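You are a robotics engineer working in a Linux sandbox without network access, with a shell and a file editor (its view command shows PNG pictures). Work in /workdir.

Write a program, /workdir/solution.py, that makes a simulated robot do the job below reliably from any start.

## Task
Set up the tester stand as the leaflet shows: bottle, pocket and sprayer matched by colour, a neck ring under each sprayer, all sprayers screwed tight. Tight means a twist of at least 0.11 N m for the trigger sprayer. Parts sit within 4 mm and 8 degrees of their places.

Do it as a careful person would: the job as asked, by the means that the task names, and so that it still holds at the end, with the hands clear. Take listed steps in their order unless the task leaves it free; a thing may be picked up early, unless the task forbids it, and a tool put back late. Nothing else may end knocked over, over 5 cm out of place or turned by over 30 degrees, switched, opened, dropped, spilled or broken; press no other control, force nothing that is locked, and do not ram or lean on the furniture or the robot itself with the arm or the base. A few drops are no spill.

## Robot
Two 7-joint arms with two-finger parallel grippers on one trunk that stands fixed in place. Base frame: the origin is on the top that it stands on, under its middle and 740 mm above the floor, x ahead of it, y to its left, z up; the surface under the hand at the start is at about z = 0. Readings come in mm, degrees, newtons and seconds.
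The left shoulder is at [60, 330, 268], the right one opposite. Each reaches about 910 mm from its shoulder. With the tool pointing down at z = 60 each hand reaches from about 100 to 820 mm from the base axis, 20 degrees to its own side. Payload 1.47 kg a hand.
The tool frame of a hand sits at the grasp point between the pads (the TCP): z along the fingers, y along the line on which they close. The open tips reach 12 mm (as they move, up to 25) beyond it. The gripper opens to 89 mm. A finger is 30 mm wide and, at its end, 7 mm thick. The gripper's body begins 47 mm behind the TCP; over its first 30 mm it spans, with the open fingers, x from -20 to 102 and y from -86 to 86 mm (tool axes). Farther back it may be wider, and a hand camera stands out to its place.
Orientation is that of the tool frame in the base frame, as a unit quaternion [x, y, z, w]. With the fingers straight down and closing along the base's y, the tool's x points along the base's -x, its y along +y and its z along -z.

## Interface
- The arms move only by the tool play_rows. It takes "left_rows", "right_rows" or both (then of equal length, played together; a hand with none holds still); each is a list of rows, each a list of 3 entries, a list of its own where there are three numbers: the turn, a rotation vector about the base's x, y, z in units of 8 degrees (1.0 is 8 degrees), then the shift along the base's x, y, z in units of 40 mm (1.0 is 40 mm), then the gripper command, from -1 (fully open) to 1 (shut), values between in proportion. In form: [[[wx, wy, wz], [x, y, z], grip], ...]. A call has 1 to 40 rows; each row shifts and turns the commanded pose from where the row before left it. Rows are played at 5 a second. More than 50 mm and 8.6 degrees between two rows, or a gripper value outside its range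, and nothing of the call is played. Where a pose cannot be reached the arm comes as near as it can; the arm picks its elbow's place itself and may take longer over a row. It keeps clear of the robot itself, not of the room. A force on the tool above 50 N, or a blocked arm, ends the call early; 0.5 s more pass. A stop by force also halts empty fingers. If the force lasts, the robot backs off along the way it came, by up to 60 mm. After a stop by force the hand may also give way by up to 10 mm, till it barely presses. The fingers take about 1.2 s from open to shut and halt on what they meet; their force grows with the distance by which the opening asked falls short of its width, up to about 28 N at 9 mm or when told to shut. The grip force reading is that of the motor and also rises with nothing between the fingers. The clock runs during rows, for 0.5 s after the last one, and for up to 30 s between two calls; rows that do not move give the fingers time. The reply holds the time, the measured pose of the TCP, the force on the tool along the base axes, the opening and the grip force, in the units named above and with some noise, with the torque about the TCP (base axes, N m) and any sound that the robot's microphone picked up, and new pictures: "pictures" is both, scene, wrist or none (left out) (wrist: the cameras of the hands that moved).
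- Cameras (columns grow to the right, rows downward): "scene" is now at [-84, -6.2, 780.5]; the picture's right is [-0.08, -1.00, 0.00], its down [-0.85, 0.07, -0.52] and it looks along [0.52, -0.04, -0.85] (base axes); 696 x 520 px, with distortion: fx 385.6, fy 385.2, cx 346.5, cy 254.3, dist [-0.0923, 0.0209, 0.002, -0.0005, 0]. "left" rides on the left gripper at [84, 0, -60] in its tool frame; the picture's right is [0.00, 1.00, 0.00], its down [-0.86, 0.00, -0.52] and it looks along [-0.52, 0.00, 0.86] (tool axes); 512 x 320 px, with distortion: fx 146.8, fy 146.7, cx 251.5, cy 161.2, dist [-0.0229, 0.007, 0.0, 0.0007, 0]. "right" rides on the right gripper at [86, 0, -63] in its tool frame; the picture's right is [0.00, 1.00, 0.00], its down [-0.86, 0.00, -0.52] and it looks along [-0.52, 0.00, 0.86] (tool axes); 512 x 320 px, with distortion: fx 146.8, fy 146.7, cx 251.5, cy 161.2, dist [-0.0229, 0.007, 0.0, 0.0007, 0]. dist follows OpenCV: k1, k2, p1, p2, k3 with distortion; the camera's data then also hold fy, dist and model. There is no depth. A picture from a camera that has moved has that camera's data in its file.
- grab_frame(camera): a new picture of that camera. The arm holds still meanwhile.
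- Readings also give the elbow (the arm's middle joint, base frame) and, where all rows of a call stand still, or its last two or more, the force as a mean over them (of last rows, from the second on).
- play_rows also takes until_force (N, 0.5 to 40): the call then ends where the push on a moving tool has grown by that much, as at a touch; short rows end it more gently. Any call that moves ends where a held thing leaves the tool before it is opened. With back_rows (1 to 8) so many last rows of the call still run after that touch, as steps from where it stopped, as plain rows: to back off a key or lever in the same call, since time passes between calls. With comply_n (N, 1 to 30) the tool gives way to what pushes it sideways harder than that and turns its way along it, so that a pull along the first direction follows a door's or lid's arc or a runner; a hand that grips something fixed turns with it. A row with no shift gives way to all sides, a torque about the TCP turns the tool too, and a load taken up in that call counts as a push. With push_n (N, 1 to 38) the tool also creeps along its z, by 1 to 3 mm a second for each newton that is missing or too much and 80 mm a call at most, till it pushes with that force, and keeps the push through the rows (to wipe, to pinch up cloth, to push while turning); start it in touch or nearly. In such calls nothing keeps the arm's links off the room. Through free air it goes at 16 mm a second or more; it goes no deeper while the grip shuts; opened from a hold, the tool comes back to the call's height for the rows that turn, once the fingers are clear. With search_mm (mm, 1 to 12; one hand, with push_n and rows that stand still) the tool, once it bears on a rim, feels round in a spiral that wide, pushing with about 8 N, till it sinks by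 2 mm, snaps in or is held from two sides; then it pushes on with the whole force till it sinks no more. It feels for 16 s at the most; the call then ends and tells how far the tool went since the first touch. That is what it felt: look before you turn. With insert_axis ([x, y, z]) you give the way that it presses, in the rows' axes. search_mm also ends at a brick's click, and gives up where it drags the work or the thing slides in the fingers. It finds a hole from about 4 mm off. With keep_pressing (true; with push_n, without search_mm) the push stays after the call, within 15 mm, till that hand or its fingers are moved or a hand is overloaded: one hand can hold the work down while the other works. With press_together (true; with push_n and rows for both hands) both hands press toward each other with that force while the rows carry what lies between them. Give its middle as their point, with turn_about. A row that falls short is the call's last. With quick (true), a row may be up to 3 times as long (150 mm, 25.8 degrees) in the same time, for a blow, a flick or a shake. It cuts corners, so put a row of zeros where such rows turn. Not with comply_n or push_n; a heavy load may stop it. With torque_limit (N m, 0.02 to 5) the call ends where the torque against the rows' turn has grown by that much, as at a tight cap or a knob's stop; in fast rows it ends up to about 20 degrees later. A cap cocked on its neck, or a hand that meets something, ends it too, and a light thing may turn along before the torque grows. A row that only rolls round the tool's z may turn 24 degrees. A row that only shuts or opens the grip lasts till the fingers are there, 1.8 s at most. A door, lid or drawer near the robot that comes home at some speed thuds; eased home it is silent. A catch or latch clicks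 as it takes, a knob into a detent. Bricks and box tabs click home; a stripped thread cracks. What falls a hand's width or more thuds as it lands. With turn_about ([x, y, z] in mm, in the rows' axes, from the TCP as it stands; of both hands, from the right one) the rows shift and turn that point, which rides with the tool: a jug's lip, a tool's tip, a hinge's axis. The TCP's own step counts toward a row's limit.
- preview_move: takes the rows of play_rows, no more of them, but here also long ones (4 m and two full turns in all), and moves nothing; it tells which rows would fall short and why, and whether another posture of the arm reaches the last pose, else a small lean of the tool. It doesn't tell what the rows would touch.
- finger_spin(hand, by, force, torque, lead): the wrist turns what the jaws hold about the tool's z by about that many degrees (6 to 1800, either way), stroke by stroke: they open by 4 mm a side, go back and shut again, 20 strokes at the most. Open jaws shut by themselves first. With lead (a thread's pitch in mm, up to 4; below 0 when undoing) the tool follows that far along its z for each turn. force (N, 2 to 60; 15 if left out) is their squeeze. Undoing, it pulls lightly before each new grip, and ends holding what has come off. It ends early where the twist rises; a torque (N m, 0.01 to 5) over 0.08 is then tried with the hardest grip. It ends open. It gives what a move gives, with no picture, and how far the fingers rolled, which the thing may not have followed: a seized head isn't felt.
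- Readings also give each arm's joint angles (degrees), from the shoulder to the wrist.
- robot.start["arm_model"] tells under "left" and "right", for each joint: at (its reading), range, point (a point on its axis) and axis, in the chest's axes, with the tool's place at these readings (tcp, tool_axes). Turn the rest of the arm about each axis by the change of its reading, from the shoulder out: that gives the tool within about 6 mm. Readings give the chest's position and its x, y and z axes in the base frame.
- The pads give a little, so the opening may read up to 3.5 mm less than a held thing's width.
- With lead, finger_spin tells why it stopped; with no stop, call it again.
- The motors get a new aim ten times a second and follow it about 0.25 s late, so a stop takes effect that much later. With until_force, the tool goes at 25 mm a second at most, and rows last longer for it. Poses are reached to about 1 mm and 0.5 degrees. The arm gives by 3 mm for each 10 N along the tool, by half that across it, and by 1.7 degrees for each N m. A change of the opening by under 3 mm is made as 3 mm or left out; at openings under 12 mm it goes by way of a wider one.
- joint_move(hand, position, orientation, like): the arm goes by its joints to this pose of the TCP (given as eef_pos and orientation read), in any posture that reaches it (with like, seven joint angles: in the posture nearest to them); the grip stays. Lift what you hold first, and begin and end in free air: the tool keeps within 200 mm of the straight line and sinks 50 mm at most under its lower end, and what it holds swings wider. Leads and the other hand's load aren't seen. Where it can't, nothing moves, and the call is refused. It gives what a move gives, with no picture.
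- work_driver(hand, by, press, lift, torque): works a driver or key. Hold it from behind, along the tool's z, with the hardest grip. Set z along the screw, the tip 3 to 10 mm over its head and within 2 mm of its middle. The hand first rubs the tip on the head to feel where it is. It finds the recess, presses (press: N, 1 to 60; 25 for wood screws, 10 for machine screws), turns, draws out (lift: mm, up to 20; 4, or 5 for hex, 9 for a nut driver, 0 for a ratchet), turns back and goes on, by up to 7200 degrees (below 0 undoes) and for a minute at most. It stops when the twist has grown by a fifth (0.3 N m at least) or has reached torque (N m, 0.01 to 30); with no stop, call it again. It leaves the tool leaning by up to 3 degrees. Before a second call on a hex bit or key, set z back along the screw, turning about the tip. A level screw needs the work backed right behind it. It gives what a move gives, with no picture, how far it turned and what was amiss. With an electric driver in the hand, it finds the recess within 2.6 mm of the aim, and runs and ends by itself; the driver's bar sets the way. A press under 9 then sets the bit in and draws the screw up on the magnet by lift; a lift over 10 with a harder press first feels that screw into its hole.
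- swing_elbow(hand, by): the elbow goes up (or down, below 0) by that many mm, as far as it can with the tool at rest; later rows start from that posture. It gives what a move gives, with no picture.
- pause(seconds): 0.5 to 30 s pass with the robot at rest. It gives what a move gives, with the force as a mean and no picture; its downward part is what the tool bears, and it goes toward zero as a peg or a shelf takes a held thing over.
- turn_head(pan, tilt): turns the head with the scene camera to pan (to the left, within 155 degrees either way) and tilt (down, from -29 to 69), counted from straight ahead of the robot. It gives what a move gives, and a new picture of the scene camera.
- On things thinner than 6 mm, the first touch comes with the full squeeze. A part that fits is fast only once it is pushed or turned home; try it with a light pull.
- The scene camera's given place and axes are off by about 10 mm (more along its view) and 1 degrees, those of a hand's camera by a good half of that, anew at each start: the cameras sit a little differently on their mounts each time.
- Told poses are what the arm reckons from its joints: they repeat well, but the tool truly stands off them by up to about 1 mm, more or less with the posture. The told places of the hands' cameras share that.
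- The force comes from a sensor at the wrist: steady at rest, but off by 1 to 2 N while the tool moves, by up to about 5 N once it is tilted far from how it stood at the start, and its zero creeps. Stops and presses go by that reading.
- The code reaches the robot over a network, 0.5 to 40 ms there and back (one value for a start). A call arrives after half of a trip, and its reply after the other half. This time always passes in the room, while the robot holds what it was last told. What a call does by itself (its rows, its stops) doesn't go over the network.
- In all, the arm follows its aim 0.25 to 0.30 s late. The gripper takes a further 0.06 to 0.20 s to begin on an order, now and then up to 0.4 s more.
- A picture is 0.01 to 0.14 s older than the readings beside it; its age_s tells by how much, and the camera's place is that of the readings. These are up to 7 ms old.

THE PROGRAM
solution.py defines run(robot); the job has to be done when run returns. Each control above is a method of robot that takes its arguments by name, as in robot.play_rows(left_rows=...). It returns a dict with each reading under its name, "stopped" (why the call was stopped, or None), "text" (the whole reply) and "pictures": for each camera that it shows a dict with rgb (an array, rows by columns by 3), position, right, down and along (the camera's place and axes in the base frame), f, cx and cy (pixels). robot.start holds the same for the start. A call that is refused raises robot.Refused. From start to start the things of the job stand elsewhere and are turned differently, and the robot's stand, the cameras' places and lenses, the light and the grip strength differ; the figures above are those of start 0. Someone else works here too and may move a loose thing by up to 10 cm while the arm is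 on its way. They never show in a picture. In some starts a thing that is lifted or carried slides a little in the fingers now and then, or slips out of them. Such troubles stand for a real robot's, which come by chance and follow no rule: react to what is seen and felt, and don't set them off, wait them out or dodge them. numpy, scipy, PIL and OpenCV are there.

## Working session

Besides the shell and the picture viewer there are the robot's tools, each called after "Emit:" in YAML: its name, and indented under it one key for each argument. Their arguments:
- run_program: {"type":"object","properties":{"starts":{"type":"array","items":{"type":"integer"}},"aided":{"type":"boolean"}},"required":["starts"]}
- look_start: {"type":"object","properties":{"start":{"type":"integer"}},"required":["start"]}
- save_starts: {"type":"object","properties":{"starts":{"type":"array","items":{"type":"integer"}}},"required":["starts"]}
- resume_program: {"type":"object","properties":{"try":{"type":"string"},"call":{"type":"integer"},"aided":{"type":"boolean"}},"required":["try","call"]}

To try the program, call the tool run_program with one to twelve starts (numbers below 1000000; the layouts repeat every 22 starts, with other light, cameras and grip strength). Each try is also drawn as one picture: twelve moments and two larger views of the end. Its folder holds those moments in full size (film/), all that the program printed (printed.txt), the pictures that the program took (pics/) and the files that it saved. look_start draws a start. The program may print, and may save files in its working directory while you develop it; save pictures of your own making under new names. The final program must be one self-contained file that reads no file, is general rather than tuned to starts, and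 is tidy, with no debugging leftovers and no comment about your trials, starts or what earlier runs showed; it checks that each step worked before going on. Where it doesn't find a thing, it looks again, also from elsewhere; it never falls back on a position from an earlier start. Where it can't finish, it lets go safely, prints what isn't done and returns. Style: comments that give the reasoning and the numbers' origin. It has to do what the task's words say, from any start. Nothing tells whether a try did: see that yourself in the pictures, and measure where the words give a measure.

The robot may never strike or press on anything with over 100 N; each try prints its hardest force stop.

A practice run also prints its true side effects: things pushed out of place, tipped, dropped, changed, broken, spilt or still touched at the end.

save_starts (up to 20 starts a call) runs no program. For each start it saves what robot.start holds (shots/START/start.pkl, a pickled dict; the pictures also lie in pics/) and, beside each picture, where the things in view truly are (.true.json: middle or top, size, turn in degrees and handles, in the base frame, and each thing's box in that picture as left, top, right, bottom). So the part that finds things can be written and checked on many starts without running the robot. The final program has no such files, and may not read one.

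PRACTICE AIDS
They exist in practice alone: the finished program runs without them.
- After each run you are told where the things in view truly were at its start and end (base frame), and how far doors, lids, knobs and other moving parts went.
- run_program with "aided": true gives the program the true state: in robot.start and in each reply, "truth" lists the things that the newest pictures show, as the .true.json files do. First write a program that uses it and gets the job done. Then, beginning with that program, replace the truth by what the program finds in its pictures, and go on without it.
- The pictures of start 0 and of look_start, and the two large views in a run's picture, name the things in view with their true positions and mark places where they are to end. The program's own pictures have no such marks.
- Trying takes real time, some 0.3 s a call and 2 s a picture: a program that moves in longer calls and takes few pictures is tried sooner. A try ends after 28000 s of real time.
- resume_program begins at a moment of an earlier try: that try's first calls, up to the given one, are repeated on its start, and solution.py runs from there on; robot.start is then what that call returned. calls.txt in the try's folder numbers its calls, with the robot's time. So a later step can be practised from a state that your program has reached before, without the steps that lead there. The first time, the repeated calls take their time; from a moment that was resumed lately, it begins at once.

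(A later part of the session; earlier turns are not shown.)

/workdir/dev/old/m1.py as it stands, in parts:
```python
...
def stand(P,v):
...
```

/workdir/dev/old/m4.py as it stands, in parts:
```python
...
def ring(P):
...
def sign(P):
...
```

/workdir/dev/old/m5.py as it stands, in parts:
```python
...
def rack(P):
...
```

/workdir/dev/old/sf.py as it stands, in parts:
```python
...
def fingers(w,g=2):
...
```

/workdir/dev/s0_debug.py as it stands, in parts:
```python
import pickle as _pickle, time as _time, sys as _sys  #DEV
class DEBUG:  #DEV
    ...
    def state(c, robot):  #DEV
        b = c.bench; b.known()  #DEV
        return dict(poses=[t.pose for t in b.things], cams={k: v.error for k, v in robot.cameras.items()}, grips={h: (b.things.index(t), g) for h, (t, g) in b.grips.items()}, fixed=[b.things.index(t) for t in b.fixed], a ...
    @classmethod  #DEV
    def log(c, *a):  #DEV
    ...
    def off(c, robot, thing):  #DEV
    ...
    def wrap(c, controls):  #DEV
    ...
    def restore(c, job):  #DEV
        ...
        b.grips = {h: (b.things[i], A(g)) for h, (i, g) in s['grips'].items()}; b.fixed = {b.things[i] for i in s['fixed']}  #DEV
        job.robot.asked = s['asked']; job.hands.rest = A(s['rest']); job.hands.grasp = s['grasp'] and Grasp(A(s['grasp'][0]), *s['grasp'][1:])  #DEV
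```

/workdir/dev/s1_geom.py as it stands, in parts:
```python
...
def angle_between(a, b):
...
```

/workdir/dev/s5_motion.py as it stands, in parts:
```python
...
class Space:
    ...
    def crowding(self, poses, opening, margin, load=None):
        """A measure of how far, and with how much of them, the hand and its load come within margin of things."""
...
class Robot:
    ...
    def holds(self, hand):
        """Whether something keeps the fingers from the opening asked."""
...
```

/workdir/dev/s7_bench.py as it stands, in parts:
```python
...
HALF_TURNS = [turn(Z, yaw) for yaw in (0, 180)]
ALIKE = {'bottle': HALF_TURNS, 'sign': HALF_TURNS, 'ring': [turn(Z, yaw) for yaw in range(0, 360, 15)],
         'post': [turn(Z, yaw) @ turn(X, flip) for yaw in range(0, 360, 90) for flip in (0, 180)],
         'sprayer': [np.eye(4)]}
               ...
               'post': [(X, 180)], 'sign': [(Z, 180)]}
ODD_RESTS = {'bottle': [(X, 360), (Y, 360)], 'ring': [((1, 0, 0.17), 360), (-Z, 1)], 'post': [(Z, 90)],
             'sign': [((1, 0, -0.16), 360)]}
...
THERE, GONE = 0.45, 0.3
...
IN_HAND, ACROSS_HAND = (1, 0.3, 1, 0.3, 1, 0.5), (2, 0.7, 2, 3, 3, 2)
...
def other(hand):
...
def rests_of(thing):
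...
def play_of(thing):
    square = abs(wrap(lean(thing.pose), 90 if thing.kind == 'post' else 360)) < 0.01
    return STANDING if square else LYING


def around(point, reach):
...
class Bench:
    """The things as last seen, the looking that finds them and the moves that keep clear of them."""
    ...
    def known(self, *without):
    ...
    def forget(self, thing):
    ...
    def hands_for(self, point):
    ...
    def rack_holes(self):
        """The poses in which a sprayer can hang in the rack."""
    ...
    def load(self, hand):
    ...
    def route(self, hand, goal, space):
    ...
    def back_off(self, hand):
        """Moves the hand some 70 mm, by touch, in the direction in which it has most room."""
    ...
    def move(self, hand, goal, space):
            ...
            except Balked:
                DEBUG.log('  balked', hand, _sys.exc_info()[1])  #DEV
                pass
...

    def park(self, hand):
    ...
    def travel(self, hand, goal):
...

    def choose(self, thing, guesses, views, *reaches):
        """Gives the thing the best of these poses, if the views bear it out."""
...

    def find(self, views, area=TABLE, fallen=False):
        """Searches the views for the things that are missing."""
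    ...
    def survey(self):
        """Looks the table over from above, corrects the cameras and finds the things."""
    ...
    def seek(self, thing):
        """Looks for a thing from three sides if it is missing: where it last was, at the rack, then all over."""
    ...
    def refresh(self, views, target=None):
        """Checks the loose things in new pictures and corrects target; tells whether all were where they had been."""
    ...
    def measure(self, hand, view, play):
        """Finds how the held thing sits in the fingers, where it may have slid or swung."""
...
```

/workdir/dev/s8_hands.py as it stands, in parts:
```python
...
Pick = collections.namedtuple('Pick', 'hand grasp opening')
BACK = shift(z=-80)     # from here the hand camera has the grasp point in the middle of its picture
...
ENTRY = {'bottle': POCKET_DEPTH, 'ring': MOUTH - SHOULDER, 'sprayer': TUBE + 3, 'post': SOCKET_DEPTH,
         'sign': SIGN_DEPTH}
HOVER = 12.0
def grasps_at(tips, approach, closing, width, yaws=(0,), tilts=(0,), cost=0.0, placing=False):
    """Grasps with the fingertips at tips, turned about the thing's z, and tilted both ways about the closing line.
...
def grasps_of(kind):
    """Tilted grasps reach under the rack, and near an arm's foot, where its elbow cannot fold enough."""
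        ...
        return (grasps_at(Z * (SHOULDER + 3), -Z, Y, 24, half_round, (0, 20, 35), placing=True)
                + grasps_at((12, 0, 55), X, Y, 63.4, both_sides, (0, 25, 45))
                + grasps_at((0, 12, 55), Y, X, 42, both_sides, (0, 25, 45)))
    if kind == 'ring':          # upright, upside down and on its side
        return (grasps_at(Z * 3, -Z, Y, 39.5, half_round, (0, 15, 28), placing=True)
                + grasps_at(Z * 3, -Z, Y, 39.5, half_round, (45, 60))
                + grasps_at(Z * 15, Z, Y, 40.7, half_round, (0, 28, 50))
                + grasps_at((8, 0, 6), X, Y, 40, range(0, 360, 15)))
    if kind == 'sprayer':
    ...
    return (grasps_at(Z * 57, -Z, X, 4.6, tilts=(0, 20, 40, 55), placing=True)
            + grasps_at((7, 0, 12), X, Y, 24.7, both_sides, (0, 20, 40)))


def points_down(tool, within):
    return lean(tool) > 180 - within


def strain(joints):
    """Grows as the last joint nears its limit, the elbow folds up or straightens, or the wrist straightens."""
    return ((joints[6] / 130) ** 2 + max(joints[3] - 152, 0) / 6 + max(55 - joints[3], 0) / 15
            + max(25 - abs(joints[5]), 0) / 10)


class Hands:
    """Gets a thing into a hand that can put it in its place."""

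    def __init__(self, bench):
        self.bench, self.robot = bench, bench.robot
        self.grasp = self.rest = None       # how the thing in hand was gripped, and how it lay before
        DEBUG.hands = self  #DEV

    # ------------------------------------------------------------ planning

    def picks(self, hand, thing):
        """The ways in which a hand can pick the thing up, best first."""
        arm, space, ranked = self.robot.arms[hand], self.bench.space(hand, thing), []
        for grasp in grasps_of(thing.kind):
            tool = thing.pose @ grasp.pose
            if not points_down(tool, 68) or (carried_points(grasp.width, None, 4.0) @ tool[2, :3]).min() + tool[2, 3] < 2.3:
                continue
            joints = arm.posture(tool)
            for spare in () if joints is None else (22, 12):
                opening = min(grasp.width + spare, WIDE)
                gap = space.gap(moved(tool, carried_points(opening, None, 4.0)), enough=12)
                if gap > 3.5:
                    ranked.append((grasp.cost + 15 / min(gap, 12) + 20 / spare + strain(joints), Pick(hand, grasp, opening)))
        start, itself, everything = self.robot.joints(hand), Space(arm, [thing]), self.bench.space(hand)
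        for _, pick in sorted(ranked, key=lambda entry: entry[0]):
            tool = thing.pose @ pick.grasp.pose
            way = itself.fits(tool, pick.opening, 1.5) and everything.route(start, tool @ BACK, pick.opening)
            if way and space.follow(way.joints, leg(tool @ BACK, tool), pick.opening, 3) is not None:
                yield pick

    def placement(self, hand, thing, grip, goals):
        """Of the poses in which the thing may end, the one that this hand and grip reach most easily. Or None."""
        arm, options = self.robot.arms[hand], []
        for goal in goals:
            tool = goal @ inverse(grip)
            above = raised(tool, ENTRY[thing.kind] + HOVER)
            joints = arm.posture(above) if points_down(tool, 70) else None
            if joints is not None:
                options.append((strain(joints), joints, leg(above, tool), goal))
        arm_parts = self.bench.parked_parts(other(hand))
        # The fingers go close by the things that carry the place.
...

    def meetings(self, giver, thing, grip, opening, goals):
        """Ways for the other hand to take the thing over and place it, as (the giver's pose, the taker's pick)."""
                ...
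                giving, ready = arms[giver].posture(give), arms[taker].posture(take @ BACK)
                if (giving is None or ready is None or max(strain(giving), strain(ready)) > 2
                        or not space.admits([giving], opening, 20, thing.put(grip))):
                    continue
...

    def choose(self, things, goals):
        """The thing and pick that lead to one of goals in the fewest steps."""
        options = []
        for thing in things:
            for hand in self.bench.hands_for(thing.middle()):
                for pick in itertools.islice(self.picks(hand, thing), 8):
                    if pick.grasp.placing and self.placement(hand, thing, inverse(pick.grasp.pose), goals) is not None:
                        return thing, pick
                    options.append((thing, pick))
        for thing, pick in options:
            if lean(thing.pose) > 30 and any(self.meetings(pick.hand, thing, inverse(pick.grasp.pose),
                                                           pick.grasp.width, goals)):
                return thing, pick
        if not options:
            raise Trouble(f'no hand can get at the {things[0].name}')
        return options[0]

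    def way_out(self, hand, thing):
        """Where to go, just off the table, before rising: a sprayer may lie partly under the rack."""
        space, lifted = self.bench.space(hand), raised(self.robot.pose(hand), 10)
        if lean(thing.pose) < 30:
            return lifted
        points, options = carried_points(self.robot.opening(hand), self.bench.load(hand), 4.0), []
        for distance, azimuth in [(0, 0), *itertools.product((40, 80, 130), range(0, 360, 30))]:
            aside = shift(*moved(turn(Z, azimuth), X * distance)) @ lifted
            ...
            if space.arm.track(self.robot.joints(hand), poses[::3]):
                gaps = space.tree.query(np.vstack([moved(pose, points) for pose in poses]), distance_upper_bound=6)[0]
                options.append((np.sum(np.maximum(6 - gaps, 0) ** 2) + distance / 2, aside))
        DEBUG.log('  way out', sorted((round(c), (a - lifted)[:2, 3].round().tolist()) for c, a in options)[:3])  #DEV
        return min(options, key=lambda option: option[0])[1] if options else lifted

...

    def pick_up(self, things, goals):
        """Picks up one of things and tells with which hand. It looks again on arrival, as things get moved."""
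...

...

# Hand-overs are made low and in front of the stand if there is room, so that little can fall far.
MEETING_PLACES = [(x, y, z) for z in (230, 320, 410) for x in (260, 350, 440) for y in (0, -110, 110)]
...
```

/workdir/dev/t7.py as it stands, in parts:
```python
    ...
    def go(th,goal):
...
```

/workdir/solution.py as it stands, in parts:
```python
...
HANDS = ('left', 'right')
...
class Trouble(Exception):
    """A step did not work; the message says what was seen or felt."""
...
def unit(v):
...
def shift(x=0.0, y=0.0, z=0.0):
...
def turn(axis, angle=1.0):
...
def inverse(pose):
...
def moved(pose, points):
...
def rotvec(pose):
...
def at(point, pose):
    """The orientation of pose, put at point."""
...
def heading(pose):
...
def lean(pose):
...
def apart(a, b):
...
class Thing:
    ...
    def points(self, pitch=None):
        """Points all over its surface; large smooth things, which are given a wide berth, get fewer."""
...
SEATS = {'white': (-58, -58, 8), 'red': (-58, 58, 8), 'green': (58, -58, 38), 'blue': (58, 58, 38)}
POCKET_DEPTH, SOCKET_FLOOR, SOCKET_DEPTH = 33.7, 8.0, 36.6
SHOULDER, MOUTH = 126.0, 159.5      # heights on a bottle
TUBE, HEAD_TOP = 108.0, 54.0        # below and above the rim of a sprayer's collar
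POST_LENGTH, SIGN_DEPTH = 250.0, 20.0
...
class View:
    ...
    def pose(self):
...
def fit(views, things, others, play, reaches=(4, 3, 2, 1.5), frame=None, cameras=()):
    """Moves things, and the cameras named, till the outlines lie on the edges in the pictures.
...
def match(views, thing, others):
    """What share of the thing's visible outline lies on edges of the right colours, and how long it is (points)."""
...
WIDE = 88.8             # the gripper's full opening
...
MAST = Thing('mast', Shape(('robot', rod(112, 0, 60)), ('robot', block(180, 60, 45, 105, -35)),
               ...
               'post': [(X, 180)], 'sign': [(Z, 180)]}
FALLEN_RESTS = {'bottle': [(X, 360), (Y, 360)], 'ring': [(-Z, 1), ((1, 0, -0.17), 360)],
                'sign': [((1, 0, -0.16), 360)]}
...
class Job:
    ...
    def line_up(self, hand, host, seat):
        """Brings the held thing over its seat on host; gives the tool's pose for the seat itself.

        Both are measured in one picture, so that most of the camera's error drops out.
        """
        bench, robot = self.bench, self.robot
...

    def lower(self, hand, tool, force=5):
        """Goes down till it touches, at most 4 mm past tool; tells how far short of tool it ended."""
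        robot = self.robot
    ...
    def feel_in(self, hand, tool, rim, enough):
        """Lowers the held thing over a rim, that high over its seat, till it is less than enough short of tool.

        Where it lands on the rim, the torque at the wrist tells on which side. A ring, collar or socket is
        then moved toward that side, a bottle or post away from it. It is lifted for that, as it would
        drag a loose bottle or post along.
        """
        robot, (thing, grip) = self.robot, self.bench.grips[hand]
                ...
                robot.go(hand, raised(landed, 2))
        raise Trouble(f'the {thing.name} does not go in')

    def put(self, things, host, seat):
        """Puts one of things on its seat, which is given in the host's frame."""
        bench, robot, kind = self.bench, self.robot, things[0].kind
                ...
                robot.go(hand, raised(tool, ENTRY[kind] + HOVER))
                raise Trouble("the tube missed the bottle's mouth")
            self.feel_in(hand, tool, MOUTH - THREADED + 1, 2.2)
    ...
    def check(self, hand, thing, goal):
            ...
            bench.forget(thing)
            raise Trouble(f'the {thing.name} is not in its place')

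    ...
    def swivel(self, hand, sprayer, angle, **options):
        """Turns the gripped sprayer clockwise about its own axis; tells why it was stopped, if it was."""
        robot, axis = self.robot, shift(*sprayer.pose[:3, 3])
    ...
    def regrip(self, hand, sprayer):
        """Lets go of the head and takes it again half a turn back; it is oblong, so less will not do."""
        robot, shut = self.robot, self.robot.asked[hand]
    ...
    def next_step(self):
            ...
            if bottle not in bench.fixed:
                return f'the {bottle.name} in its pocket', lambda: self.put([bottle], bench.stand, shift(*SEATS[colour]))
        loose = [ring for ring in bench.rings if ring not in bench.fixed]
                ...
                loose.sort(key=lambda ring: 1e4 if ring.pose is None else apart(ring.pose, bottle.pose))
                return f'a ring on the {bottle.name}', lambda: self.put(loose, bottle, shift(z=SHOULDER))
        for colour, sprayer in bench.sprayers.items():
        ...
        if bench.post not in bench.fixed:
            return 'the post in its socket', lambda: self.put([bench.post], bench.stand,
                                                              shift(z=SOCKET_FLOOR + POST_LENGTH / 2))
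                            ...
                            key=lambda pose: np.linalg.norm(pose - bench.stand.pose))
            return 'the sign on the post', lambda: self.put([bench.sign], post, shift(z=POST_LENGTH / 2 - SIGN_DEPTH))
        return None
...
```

```bash
cd /workdir/dev; export OMP_NUM_THREADS=1; cat > ed.py <<'E'
def sub(f,*pairs):
    s=open(f).read()
    for a,b in pairs:
        assert s.count(a)==1,(f,a,s.count(a))
        s=s.replace(a,b)
    open(f,'w').write(s)
def between(f,a,b,new):
    s=open(f).read(); i=s.index(a); j=s.index(b,i) if b else len(s)
    open(f,'w').write(s[:i]+new+s[j:])
E
python - <<'E'
from ed import *
sub('s7_bench.py',("((1, 0, 0.17), 360)","((1, 0, -0.17), 360)"),("else 360)) < 0.01","else 360)) < 0.1"))
sub('s0_debug.py',("__import__","__import__")) if 0 else None
s=open('s0_debug.py').read()
s=s.replace("rest=c.hands.rest,","screwed={b.things.index(t): a for t, a in c.job.screwed.items()},").replace("job.hands.rest = A(s['rest']);","job.screwed = {b.things[i]: a for i, a in s.get('screwed', {}).items()};").replace("import pickle as _pickle, time as _time, sys as _sys  #DEV","import pickle as _pickle, time as _time, sys  #DEV")
open('s0_debug.py','w').write(s)
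sub('s7_bench.py',("_sys.exc","sys.exc"))
sub('s8_hands.py',("""                + grasps_at((12, 0, 55), X, Y, 63.4, both_sides, (0, 25, 45))
                + grasps_at((0, 12, 55), Y, X, 42, both_sides, (0, 25, 45)))""",
"""                + grasps_at((12, 0, 70), X, Y, 63.4, both_sides, (0, 30, 45))
                + grasps_at((0, 12, 70), Y, X, 42, both_sides, (0, 30, 45)))"""),
("""                + grasps_at(Z * 3, -Z, Y, 39.5, half_round, (45, 60))
                + grasps_at(Z * 15, Z, Y, 40.7, half_round, (0, 28, 50))
                + grasps_at((8, 0, 6), X, Y, 40, range(0, 360, 15)))""",
"""                + grasps_at(Z * 3, -Z, Y, 39.5, half_round, (45, 58))
                + grasps_at(Z * 15, Z, Y, 40.7, half_round, (0, 35, 45, 58)))"""),
("""grasps_at((7, 0, 12), X, Y, 24.7, both_sides, (0, 20, 40)))""","""grasps_at((7, 0, 10), X, Y, 24.7, both_sides, (0, 30, 45)))"""))
between('s8_hands.py','def points_down','def strain','''def points_down(tool, within):
    return lean(tool) > 180 - within


def off_the_table(tool, opening):
    return (carried_points(opening, None, 4.0) @ tool[2, :3]).min() + tool[2, 3] > 2.3


def untidiness(thing):
    """The rank of the way in which the thing lies; a way that is not listed ranks last."""
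    ups = [unit(up) for up, _ in rests_of(thing)]
    near = [any((thing.pose @ alike)[2, :3] @ up > 0.95 for alike in ALIKE[thing.kind]) for up in ups]
    return (near + [True]).index(True)


def handiest_rest(thing, grip, opening):
    """The rank and pose of the handiest way in which the thing can be set down with this grip."""
    for rank, (up, _) in enumerate(rests_of(thing)):
        rest = resting(thing.shape, up)
        rest = min((rest @ alike for alike in ALIKE[thing.kind]), key=lambda pose: (pose @ inverse(grip))[2, 2])
        if points_down(rest @ inverse(grip), 66) and off_the_table(rest @ inverse(grip), opening):
            return rank, rest
    return math.inf, None


''')
between('s8_hands.py','class Hands:','    def placement','''class Hands:
    """Gets a thing into a hand that can put it in its place."""

    def __init__(self, bench):
        self.bench, self.robot = bench, bench.robot
        self.grasp = None       # how the thing in hand was gripped
        self.righting = False   # whether it was gripped only to be set down the right way up
        self.tried = []         # tool poses that were tried in this step and have not got it done
        DEBUG.hands = self  #DEV

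    # ------------------------------------------------------------ planning

    def times_tried(self, tool):
        return sum(apart(tool, pose) < 15 and angle_between(tool, pose) < 12 for pose in self.tried)

    def picks(self, hand, thing):
        """The grasps for which the hand has room and which its arm can reach, best first."""
        arm, space, ranked = self.robot.arms[hand], self.bench.space(hand, thing), []
        for grasp in grasps_of(thing.kind):
            tool = thing.pose @ grasp.pose
            joints = arm.posture(tool) if points_down(tool, 68) and off_the_table(tool, grasp.width) else None
            for spare in () if joints is None else (22, 12):
                opening = min(grasp.width + spare, WIDE)
                gap = space.gap(moved(tool, carried_points(opening, None, 4.0)), enough=12)
                if gap > 3.5:
                    cost = grasp.cost + 15 / min(gap, 12) + 20 / spare + strain(joints) + 1.5 * self.times_tried(tool)
                    ranked.append((cost, Pick(hand, grasp, opening)))
                if gap >= 12:
                    break
        return [pick for _, pick in sorted(ranked, key=lambda entry: entry[0])]

    def with_a_way(self, hand, thing, picks):
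        """Those of picks to which the hand has a free way."""
        start, itself = self.robot.joints(hand), Space(self.robot.arms[hand], [thing])
        space, everything = self.bench.space(hand, thing), self.bench.space(hand)
        for pick in picks:
            tool = thing.pose @ pick.grasp.pose
            way = itself.fits(tool, pick.opening, 1.5) and everything.route(start, tool @ BACK, pick.opening)
            if way and space.follow(way.joints, leg(tool @ BACK, tool), pick.opening, 3) is not None:
                yield pick

''')
sub('s8_hands.py',("if (giving is None or ready is None or max(strain(giving), strain(ready)) > 2\n","if (giving is None or ready is None or max(strain(giving), strain(ready)) > 2 or self.times_tried(give)\n"))
between('s8_hands.py','    def choose(self','    def way_out','''    def choose(self, things, goals):
        """The thing and pick that lead to one of goals in the fewest steps."""
        picks = functools.cache(self.picks)

        def options(suits):
            for thing in things:
                for hand in self.bench.hands_for(thing.middle()):
                    suited = (pick for pick in picks(hand, thing) if suits(thing, pick.grasp))
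                    for pick in itertools.islice(self.with_a_way(hand, thing, suited), 8):
                        yield thing, pick, inverse(pick.grasp.pose)

        for thing, pick, grip in options(lambda thing, grasp: grasp.placing):
            if self.placement(pick.hand, thing, grip, goals) is not None:
                return thing, pick
        for thing, pick, _ in options(rights):
            return thing, pick
        for thing, pick, grip in options(lambda thing, grasp: not grasp.placing):
            if any(self.meetings(pick.hand, thing, grip, pick.grasp.width, goals)):
                return thing, pick
        for thing, pick, _ in options(lambda thing, grasp: True):       # to move it to a better spot
            return thing, pick
        raise Trouble(f'no hand can get at the {things[0].name}')

''')
sub('s8_hands.py',('''class Hands:''','''def rights(thing, grasp):
    """Whether a bottle, ring or sign that has fallen over can be set down in a handier way with this grasp."""
    return (thing.kind in ('bottle', 'ring', 'sign')
            and handiest_rest(thing, inverse(grasp.pose), grasp.width)[0] < untidiness(thing))


class Hands:'''),
('''        points, options = carried_points(self.robot.opening(hand), self.bench.load(hand), 4.0), []
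''','''        options = []
'''),
('''                gaps = space.tree.query(np.vstack([moved(pose, points) for pose in poses]), distance_upper_bound=6)[0]
                options.append((np.sum(np.maximum(6 - gaps, 0) ** 2) + distance / 2, aside))
''','''                crowding = space.crowding(poses, self.robot.opening(hand), 6, self.bench.load(hand))
                options.append((crowding + distance / 2, aside))
'''))
between('s8_hands.py','    def pick_up(self','# Hand-overs are made low','''    def take(self, things, goals):
        """Grips one of things and tells with which hand. It looks again on arrival, as things get moved."""
        bench, robot = self.bench, self.robot
        for _ in range(5):
            if all(thing.pose is None for thing in things):
                bench.seek(things[0])
            thing, (hand, grasp, opening) = self.choose([thing for thing in things if thing.pose is not None], goals)
            DEBUG.tag = 'pick'; DEBUG.log('pick', thing.name, hand, (thing.pose @ grasp.pose)[:3, 3], f'tilt {180 - lean(thing.pose @ grasp.pose):.0f}', opening, grasp.cost)  #DEV
            planned = thing.pose
            self.tried.append(planned @ grasp.pose)
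            robot.open_to(hand, opening)
            bench.travel(hand, planned @ grasp.pose @ BACK)
            views = [robot.view(hand)]
            if not bench.refresh(views, thing):
                self.tried.pop()
                bench.find(views, around(planned[:3, 3], 300))
            elif offset(thing, planned, thing.pose) < 10 and bench.space(hand, thing).fits(thing.pose @ grasp.pose, opening, 2):
                self.righting = rights(thing, grasp)
                self.grip(hand, thing, grasp)
                return hand
        raise Trouble(f'the {thing.name} was never where it had been seen')

    def pick_up(self, things, goals):
        hand = self.take(things, goals)
        robot, thing = self.robot, self.bench.grips[hand][0]
        aside = self.way_out(hand, thing)
        robot.go(hand, raised(robot.pose(hand), 10))
        if apart(robot.pose(hand), aside) > 5 and robot.touch(hand, aside, 8):
            raise Trouble(f'the {thing.name} did not come free')
        if thing.kind == 'sprayer' and lean(thing.pose) < 30:       # its tube hangs in the rack
            robot.go(hand, raised(robot.pose(hand), TUBE + 5))
        return hand

    def let_go(self, hand):
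        self.bench.known()
        del self.bench.grips[hand]
        self.robot.open_to(hand, min(self.robot.opening(hand) + 20, WIDE))
        self.robot.go(hand, self.robot.pose(hand) @ shift(z=-60))

    def hand_over(self, giver, goals):
        """Tells whether there was a way."""
        bench, robot, taker = self.bench, self.robot, other(giver)
        thing, grip = bench.grips[giver]
        bench.park(taker)
        space = bench.space(giver)
        for give, pick in self.meetings(giver, thing, grip, robot.opening(giver), goals):
            if bench.route(giver, give, space):
                break
        else:
            return False
        DEBUG.tag = 'over'; DEBUG.log('hand over', thing.name, give[:3, 3])  #DEV
        self.tried.append(give)
        robot.open_to(taker, pick.opening)
        bench.travel(giver, give)
        for _ in range(3):
            ready = robot.pose(giver) @ bench.grips[giver][1] @ pick.grasp.pose @ BACK
            bench.travel(taker, ready)
            bench.measure(giver, robot.view(taker), ACROSS_HAND)
            bench.known()
            if apart(thing.pose @ pick.grasp.pose @ BACK, ready) < 10:
                break
        self.grip(taker, thing, pick.grasp)
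        self.let_go(giver)
        bench.park(giver)
        return True

    def set_down(self, hand):
        """Puts the held thing on a free spot that both hands reach with ease, or an upright sprayer in the rack."""
        bench, robot = self.bench, self.robot
        thing, grip = bench.grips[hand]
        space, rest = bench.space(hand), handiest_rest(thing, grip, robot.opening(hand))[1]
        if rest is None:
            hover = TUBE + HOVER
            poses = [hole for hole in bench.rack_holes() if space.gap(moved(hole, [Z * 30])) > 25]
        else:
            hover, spots = 25, sorted(itertools.product(range(140, 580, 40), range(-520, 560, 40)),
                                      key=lambda spot: math.dist(spot, (260, 0)))
            poses = (shift(*spot) @ turn(Z, yaw) @ rest for spot in spots for yaw in range(0, 360, 45))
            poses = (pose for pose in poses if space.gap(thing.put(pose).points(), enough=50) > 45)
        for tool in (pose @ inverse(grip) for pose in poses):
            joints = None if self.times_tried(tool) else space.arm.posture(tool)
            if joints is not None and strain(joints) < 2 and bench.route(hand, raised(tool, hover), space):
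                DEBUG.log('set down', thing.name, (tool @ grip)[:3, 3], f'lean {lean(tool @ grip):.0f}')  #DEV
                self.tried.append(tool)
                bench.travel(hand, raised(tool, hover))
                robot.touch(hand, raised(tool, -1), 3)
                if apart(robot.pose(hand), tool) > 15:
                    raise Trouble(f'the {thing.name} met something on its way down')
                return self.let_go(hand)
        raise Trouble(f'there is no free spot for the {thing.name}')

    def fetch(self, things, goals):
        """Gives the hand that holds one of things, and the pose among goals in which it can put it."""
        bench = self.bench
        for _ in range(7):
            hand = next(iter(bench.grips), None) or self.pick_up(things, goals)
            goal = self.placement(hand, *bench.grips[hand], goals) if self.grasp.placing else None
            if goal is not None:
                return hand, goal
            if self.grasp.placing or self.righting or not self.hand_over(hand, goals):
                self.set_down(hand)
        raise Trouble(f'no hand gets the {things[0].name} to its place')

    def recover(self):
        """After trouble: notes what has left the fingers, frees what is not carried and gets the hands some room."""
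        bench, robot = self.bench, self.robot
        robot.call('pause', seconds=2)      # for what fell to come to rest
        bench.known()
        for hand in HANDS:
            if hand in bench.grips:
                robot.open_to(hand, robot.asked[hand])      # a stop halts the fingers; empty ones now shut
            if hand in bench.grips and not robot.holds(hand):
                DEBUG.log('  dropped', robot.pose(hand)[:3, 3], [(t['centre'], t['tilt']) for t in DEBUG.truth if bench.grips[hand][0].kind in t['name']])  #DEV
                bench.forget(bench.grips.pop(hand)[0])
            elif hand not in bench.grips and robot.holds(hand):
                robot.open_to(hand, min(robot.opening(hand) + 16, WIDE))
        if len(bench.grips) == 2:       # the giver's grasp is the older one
            self.let_go(next(iter(bench.grips)))
        for hand in HANDS:
            if not bench.space(hand, arm_parts=[MAST]).fits(robot.pose(hand), robot.opening(hand), 10, bench.load(hand)):
                bench.back_off(hand)


''')
E
cat > s9_job.py <<'E'
from s8_hands import *  #DEV

# ---------------------------------------------------------------- the job

THREADED = MOUTH - 4    # the height of a sprayer's collar on its bottle where the thread takes
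# From there the seal is met after 1050 degrees; its twist grows to about 0.18 N m at the stop, at 1080.
SEAL, TIGHT_AT, PITCH = 1050.0, 1076.0, 3.0
TIGHT = 0.155           # N m: the 0.11 asked for, the thread's own friction and the sensor's noise
CLEAR_OF_HEAD = 42.0    # an opening that passes a sprayer's head and does not reach its neighbours
SEATED = (1.5, 1.5, 0.3, 0.5, 0.5, 2)       # how far a thing that is in place may be from where it is thought
ATTEMPTS = 8

Step = collections.namedtuple('Step', 'words things host seat')


class Job:
    def __init__(self, controls):
        controls = DEBUG.wrap(controls)  #DEV
        self.robot = Robot(controls)
        self.bench = Bench(self.robot)
        self.hands = Hands(self.bench)
        self.screwed = {}       # how far each sprayer on a bottle has been turned, till it is tight
        self.failures = collections.Counter()
        DEBUG.job = self; DEBUG.restore(self)  #DEV

    # ------------------------------------------------------------ putting a thing in its place

    def line_up(self, hand, host, seat):
        """Brings the held thing over its seat on host; gives the tool's pose for the seat itself.

        Both are measured in one picture, so that most of the camera's error drops out.
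        """
        bench, robot = self.bench, self.robot
        thing, seen = bench.grips[hand][0], host.put(host.pose)
        height = ENTRY[thing.kind] + HOVER
        for _ in range(3):
            bench.travel(hand, raised(seen.pose @ seat, height) @ inverse(bench.grips[hand][1]))
            view = robot.view(hand)
            bench.measure(hand, view, IN_HAND)
            seen.pose = host.pose
            fit([view], [seen], bench.known(host), SEATED)
            miss = offset(thing, thing.pose, raised(seen.pose @ seat, height))
            DEBUG.log('  line up', host.name, seen.middle() - host.middle(), match([view], seen, bench.known(host))[0], 'miss', miss, DEBUG.off(robot, seen))  #DEV
            if miss < 4:
                break
        return seen.pose @ seat @ inverse(bench.grips[hand][1])

    def lower(self, hand, tool, force=5):
        """Goes down till it touches, at most 4 mm past tool; tells how far short of tool it ended."""
        robot = self.robot
        robot.touch(hand, raised(tool, -4), force)
        DEBUG.log('  lowered', (robot.pose(hand) - tool)[:3, 3], robot.force(hand))  #DEV
        if not robot.holds(hand):
            raise Trouble(f'the {hand} hand has lost its load')
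        return (robot.pose(hand) - tool)[2, 3]

    def feel_in(self, hand, tool, rim, enough):
        """Lowers the held thing over a rim, that high over its seat, till it is less than enough short of tool.

        Where it lands on the rim, the torque at the wrist tells on which side. A ring, collar or socket is
        then moved toward that side, a bottle or post away from it. It is lifted for that, as it would
        drag a loose bottle or post along.
        """
        robot, (thing, grip) = self.robot, self.bench.grips[hand]
        step = {'bottle': -1.6, 'post': -1.0}.get(thing.kind, 1.0)
        # The arm's give makes some 10 N of 5.5 mm. So much under its edge would swing a bottle in the fingers.
        press = 3.5 if thing.kind == 'bottle' else 5.5
        for _ in range(7):
            robot.go(hand, raised(tool, rim + 4), exact=True)
            free = robot.wrench(hand)
            rim = self.lower(hand, tool)
            if rim < enough:
                return
            landed = robot.pose(hand)
            robot.play(hand, leg(landed, raised(landed, -press)), rest=0)
            force, torque = robot.wrench(hand) - free
            pressed = robot.pose(hand)
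            axis = (pressed @ grip - pressed)[:3, 3]
            if thing.kind != 'sprayer':
                axis[2] = moved(pressed @ grip, thing.shape.corners)[:, 2].min() - pressed[2, 3]
            side = ((axis[2] * force + 1000 * np.cross(Z, torque)) / max(force[2], 1) - axis) * (1, 1, 0)
            # A pocket's bevels twist a bottle that is askew toward the way in which it fits.
            couple = torque[2] - np.cross(axis + side, force)[2] / 1000
            yaw = 2.5 * np.sign(couple) if thing.kind in ('bottle', 'post') and abs(couple) > 0.05 else 0
            DEBUG.log('  pressed', (pressed - tool)[:3, 3], force, torque, 'side', side, couple, yaw)  #DEV
            if force[2] > 2:
                middle = shift(*(landed @ grip)[:3, 3])
                tool = (shift(*unit(side) * step * (yaw == 0)) @ middle @ turn(Z, yaw) @ inverse(middle)
                        @ at((*landed[:2, 3], tool[2, 3]), tool))
                robot.go(hand, raised(landed, 2))
        robot.go(hand, raised(tool, ENTRY[thing.kind] + HOVER))
        raise Trouble(f'the {thing.name} does not go in')

    def put(self, things, host, seat):
        """Puts one of things on its seat, which is given in the host's frame."""
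        bench, robot, kind = self.bench, self.robot, things[0].kind
        goals = [host.pose @ seat @ alike for alike in ALIKE[kind]]
        for thing in things:        # what slipped out over its place may have fallen right into it
            if thing in bench.bound_for and kind != 'sprayer':
                bench.seek(thing)
                if thing in bench.known(*(held for held, _ in bench.grips.values())) and offset(thing, thing.pose, goals[0]) < 3.5:
                    return bench.fixed.add(thing)
        hand, goal = self.hands.fetch(things, goals)
        thing = bench.grips[hand][0]
        bench.bound_for[thing] = goal
        DEBUG.tag = 'place'  #DEV
        tool = self.line_up(hand, host, inverse(host.pose) @ goal)
        if kind == 'sprayer':       # first the tube goes into the mouth, then the collar over the neck
            robot.go(hand, raised(tool, ENTRY[kind] + 6), exact=True)
            if self.lower(hand, raised(tool, 20), 3) > 0:
                robot.go(hand, raised(tool, ENTRY[kind] + HOVER))
                raise Trouble("the tube missed the bottle's mouth")
            self.feel_in(hand, tool, MOUTH - THREADED + 1, 2.2)
            self.screwed[thing] = 0.0
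        else:
            # A thing that has slid in the fingers is seated that much sooner.
            self.feel_in(hand, tool, ENTRY[kind] + 2, 10)
            self.hands.let_go(hand)
            self.check(hand, thing, goal)

    def check(self, hand, thing, goal):
        """Looks whether the thing is at goal, and if so counts it as placed."""
        bench = self.bench
        DEBUG.tag = 'check'  #DEV
        view, thing.pose = self.robot.view(hand), goal
        fit([view], [thing], bench.known(thing), SEATED)
        quality = match([view], thing, bench.known(thing))[0]
        DEBUG.log('placed', thing.name, thing.middle() - thing.put(goal).middle(), rotvec(thing.pose @ inverse(goal)), quality, DEBUG.off(self.robot, thing), 't', self.robot.reading['time'])  #DEV
        if quality < GONE:
            bench.forget(thing)
            raise Trouble(f'the {thing.name} is not in its place')
        bench.fixed.add(thing)

    # ------------------------------------------------------------ screwing

    def swivel(self, hand, sprayer, angle, **options):
        """Turns the gripped sprayer clockwise about its own axis; tells why it was stopped, if it was."""
        robot, axis = self.robot, shift(*sprayer.pose[:3, 3])
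        start, count = robot.pose(hand), math.ceil(abs(angle) / 8)
        poses = [axis @ turn(Z, -angle * (k + 1) / count) @ inverse(axis) @ start for k in range(count)]
        stopped = robot.play(hand, poses, **options)
        turned = angle / 2 + wrap(heading(start) - heading(robot.pose(hand)) - angle / 2)
        rise = PITCH * (max(self.screwed[sprayer], 0) - max(self.screwed[sprayer] + turned, 0)) / 360
        sprayer.pose = axis @ shift(z=rise) @ turn(Z, -turned) @ inverse(axis) @ sprayer.pose
        self.screwed[sprayer] += turned
        return stopped

    def regrip(self, hand, sprayer, sense):
        """Lets go of the head and takes it again half a turn back; it is oblong, so less will not do."""
        robot, shut = self.robot, self.robot.asked[hand]
        tool = sprayer.pose @ grasps_of('sprayer')[0].pose
        tool = max((tool @ half for half in HALF_TURNS), key=lambda pose: -pose[:3, 0] @ robot.pose(hand)[:3, 0])
        robot.open_to(hand, CLEAR_OF_HEAD)
        clear = raised(robot.pose(hand), 34)
        robot.play(hand, leg(robot.pose(hand), clear) + [clear @ turn(Z, -20 * k * sense) for k in range(1, 10)], rest=0)
        robot.go(hand, raised(tool, 34))
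        robot.go(hand, tool, exact=True)
        robot.open_to(hand, shut)
        if not robot.holds(hand):
            raise Trouble(f'the {hand} hand did not get hold of the {sprayer.name} again')

    def wind(self, hand, sprayer, up_to, **options):
        """Turns the sprayer till its count is up_to or it is stopped, in strokes as long as the wrist allows."""
        robot, sense = self.robot, np.sign(up_to - self.screwed[sprayer])
        for _ in range(12):
            tool, left = robot.pose(hand), abs(up_to - self.screwed[sprayer])
            room = max(angle for angle in range(0, 260, 20) if robot.arms[hand].track(
                robot.joints(hand), [tool @ turn(Z, part * sense) for part in range(20, angle + 1, 20)]))
            last = left + 50 <= room        # the last stroke leaves room for tightening
            stroke = left if last else min(room, left - 20)
            stopped = stroke > 0 and self.swivel(hand, sprayer, stroke * sense, **options)
            DEBUG.log('  stroke', self.screwed[sprayer], (robot.pose(hand) - sprayer.pose)[:3, 3], robot.force(hand), robot.torque(hand)[2], robot.joints(hand)[6], robot.opening(hand), (stopped or '')[:60])  #DEV
            if last or stopped:
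                return
            self.regrip(hand, sprayer, sense)
        raise Trouble(f'the {hand} wrist has no room to turn the {sprayer.name}')

    def tighten(self, hand, sprayer, zero):
        """A stop by torque backs off again, so the end is felt for in small steps; tells whether it came."""
        robot, end = self.robot, self.screwed[sprayer] + 45
        while self.screwed[sprayer] < end:
            felt = robot.torque(hand)[2] - zero
            if felt > TIGHT - 0.04:
                felt = robot.wrench(hand)[1, 2] - zero
            DEBUG.log('  tighten', self.screwed[sprayer], felt, heading(sprayer.pose))  #DEV
            if felt > TIGHT:
                return True
            if self.swivel(hand, sprayer, 7 if felt < 0.06 else 2.5):
                raise Trouble(f'the {sprayer.name} is stuck')
        return False

    def screw(self, sprayer, words):
        """Screws the sprayer tight. If that comes at the wrong count, it is cocked or askew, and is undone again."""
        bench, robot = self.bench, self.robot
        hand = next(iter(bench.grips), None) or self.hands.take([sprayer], [self.bench.bound_for[sprayer]])
        bench.known()
        del bench.grips[hand]       # from here on the bottle carries it
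        zero = robot.wrench(hand)[1, 2]
        DEBUG.log('  engaged', sprayer.pose[:3, 3], heading(sprayer.pose), zero)  #DEV
        if self.screwed[sprayer] < SEAL:
            self.wind(hand, sprayer, SEAL, push_n=4, torque_limit=0.15)
        tight = self.tighten(hand, sprayer, zero)
        if not tight:       # the thread may have taken late
            self.wind(hand, sprayer, self.screwed[sprayer] + 400, push_n=4, torque_limit=0.1)
            tight = self.tighten(hand, sprayer, zero)
        # A nozzle that is askew for the third time is left so.
        tolerance = 8 if self.failures[words] < 2 else 180
        if not tight or abs(self.screwed[sprayer] - TIGHT_AT) > tolerance:
            self.screwed[sprayer] = min(self.screwed[sprayer], TIGHT_AT)
            self.wind(hand, sprayer, -60, push_n=1)
            del self.screwed[sprayer]
            raise Trouble(f'the {sprayer.name} did not get tight with its nozzle to the front')
        robot.open_to(hand, CLEAR_OF_HEAD)
        robot.go(hand, raised(robot.pose(hand), 60))
        self.check(hand, sprayer, sprayer.pose)
        del self.screwed[sprayer]

    # ------------------------------------------------------------ the whole

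    def steps(self):
        """What the leaflet still asks for, stage by stage."""
        bench, stages = self.bench, [[], [], [], [], []]
        loose = [ring for ring in bench.rings if ring not in bench.fixed]
        for colour, bottle in bench.bottles.items():
            sprayer, place = bench.sprayers[colour], bench.stand.pose @ shift(*SEATS[colour])
            if bottle not in bench.fixed:
                stages[0].append(Step(f'the {bottle.name} in its pocket', [bottle], bench.stand, shift(*SEATS[colour])))
            if all(ring in loose or apart(ring.pose, raised(place, SHOULDER)) > 20 for ring in bench.rings):
                rings = sorted(loose, key=lambda ring: 0 if ring.pose is None else apart(ring.pose, place))
                stages[1].insert(0, Step(f'a ring on the {bottle.name}', rings, bottle, shift(z=SHOULDER)))
            if sprayer not in bench.fixed:
                # The thread takes wherever it is begun, so the nozzle is set to end up at the front.
                place = bottle.pose if bottle in bench.fixed else place
                seat = inverse(place) @ at(moved(place, Z * THREADED), bench.stand.pose) @ turn(Z, TIGHT_AT)
                stages[2].append(Step(f'the {sprayer.name} tight on its bottle', [sprayer], bottle, seat))
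        if bench.post not in bench.fixed:
            stages[3].append(Step('the post in its socket', [bench.post], bench.stand, shift(z=SOCKET_FLOOR + POST_LENGTH / 2)))
        else:       # of the poses in which it looks the same, the one that is square with the stand
            bench.post.pose = min((bench.post.pose @ alike for alike in ALIKE['post']),
                                  key=lambda pose: angle_between(pose, bench.stand.pose))
        if bench.sign not in bench.fixed:
            stages[4].append(Step('the sign on the post', [bench.sign], bench.post, shift(z=POST_LENGTH / 2 - SIGN_DEPTH)))
        return [stage for stage in stages if stage]

    def work(self):
        bench, hands = self.bench, self.hands
        bench.survey()
        while stages := self.steps():
            # What is in hand is finished first. Else a step that fails waits for the others of its stage,
            # whose things may be in its way.
            begun = [held for held, _ in bench.grips.values()] + list(self.screwed)
            step = min(stages[0], key=lambda step: (not set(begun) & set(step.things), self.failures[step.words] // 3))
            try:
                if not self.screwed:
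                    self.put(step.things, step.host, step.seat)
                if self.screwed:
                    self.screw(step.things[0], step.words)
                hands.tried.clear()
                bench.bound_for.clear()
            except Trouble as trouble:
                DEBUG.log('TROUBLE', step.words, '-', trouble, 't', self.robot.reading['time'])  #DEV
                DEBUG.tag = 'trouble'; self.robot.view('scene')  #DEV
                self.failures[step.words] += 1
                if self.failures[step.words] == ATTEMPTS:
                    raise
                with contextlib.suppress(Trouble):
                    hands.recover()

    def finish(self):
        """Puts down what is still held and takes the hands clear."""
        with contextlib.suppress(Trouble):
            self.hands.recover()
        for hand in [*self.bench.grips] * 3:
            with contextlib.suppress(Trouble):
                if hand in self.bench.grips:
                    self.hands.set_down(hand)
        for hand in HANDS:
            with contextlib.suppress(Trouble):
                if hand in self.bench.grips:        # no spot was found: straight down till it rests
                    self.robot.touch(hand, at(self.robot.pose(hand)[:3, 3] * (1, 1, 0), self.robot.pose(hand)), 3)
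                    self.hands.let_go(hand)
                self.bench.park(hand)


def run(robot):
    job = Job(robot)
    try:
        job.work()
    except Trouble as trouble:
        left = [step.words for stage in job.steps() for step in stage] if job.bench.stand.pose is not None else ['all']
        print(f'Stopped: {trouble}. Not done: {"; ".join(left)}.')
    finally:
        job.finish()
E
python build.py; cd ..; python -m pyflakes solution.py 2>&1 | head; python -c "import solution"; cd dev; python - 2 9 6 < t7.py 2>&1 | cut -c1-120 | grep -v ring
```

```text
1989 lines
python3.13: No module named pyflakes
2 white bottle left tilt 35 46 z 158 direct 1.2s
2 red sprayer right tilt 3 26.2 z -52 ('over', array([243.6, -42. , 201.6]), array([ 28.2, -25.3,   0. , 156.7,  60.4,  
2 green sprayer right tilt 18 26.2 z -99 ('over', array([248.3,  41. , 197.9]), array([  65.2,  -24.5,    0. ,  159.2, -
2 blue sprayer right tilt 34 26.2 z -48 ('over', array([ 276. , -144.4,  194.7]), array([ 15.4, -33.8,   0. , 157.1,  37
2 post left tilt 0 38 z 0 ('over', array([255.2, -58.9, 200.2]), array([ 66. , -20. ,   0. , 154.3, -98.4,  21.7,  77.5]
2 sign left tilt 20 26.6 z 85 direct 0.2s
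9 white bottle left tilt 20 46 z 158 direct 0.9s
9 blue bottle left tilt 35 46 z 158 direct 0.5s
9 red sprayer right tilt 4 26.2 z -52 ('over', array([243.4, -41.8, 201.3]), array([ 28.2, -25.3,   0. , 156.9,  61. ,  
9 blue sprayer right tilt 16 26.2 z -78 ('over', array([260. ,  51.1, 198.9]), array([ 56.3, -20.5,   0. , 155.6,  99.2,
9 post left tilt 25 38 z -75 RELAY 1.4s
9 sign left tilt 40 26.6 z 85 direct 0.1s
6 blue bottle left tilt 20 46 z 158 direct 0.4s
6 red sprayer right tilt 4 26.2 z -30 ('over', array([ 247.3, -144. ,  208.1]), array([  3.7, -31.6,   0. , 158.9,  47.5
6 post left tilt 25 38 z 5 ('over', array([248.7,  58.2, 300.4]), array([ 17.1, -40.1,   0. , 156.5,  64.3,  78.6, 100.5
6 sign left tilt 40 26.6 z 85 direct 0.1s
```

```bash
cd /workdir/dev; export OMP_NUM_THREADS=1; python - <<'E'
from ed import *
between('s9_job.py',"        for thing in things:        # what slipped","        hand, goal = self.hands.fetch",'''        for thing in things:        # what slipped out over its place may have fallen right into it
            if thing in bench.bound_for and kind != 'sprayer' and not bench.grips:
                bench.seek(thing)
                if any(apart(thing.pose, goal) < 3.5 and angle_between(thing.pose, goal) < 10 for goal in goals):
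                    return bench.fixed.add(thing)
''')
E
python build.py; cat > sm.sh <<'E'
#!/bin/bash
# sm.sh RUN-prefix : short summary of the unusual events
for d in /workdir/runs/$1*; do echo "== $(basename $d) $(grep -c ' placed ' $d/log.txt) placed, pressed $(grep -c ' pressed ' $d/log.txt), twist $(grep -B1 ' placed .* sprayer' $d/log.txt | grep tighten | awk '{printf "%.0f/%.2f ", $(NF-2), $(NF-1)}') $(tail -1 $d/log.txt | cut -c1-12)"
grep -E 'TROUBLE|dropped|balked|no way|back off|set down' $d/log.txt | sed -e 's/  */ /g; s/\[ /[/g; s/ \]/]/g' | cut -c1-${W:-200} | head -${2:-12}
awk '/ stand \[/{f=1} f && / find /' $d/log.txt | sed -e 's/  */ /g; s/\[ /[/g; s/ \]/]/g' | cut -c1-170 | head -${3:-4}
done
E
chmod +x sm.sh
```

```text
1989 lines
```

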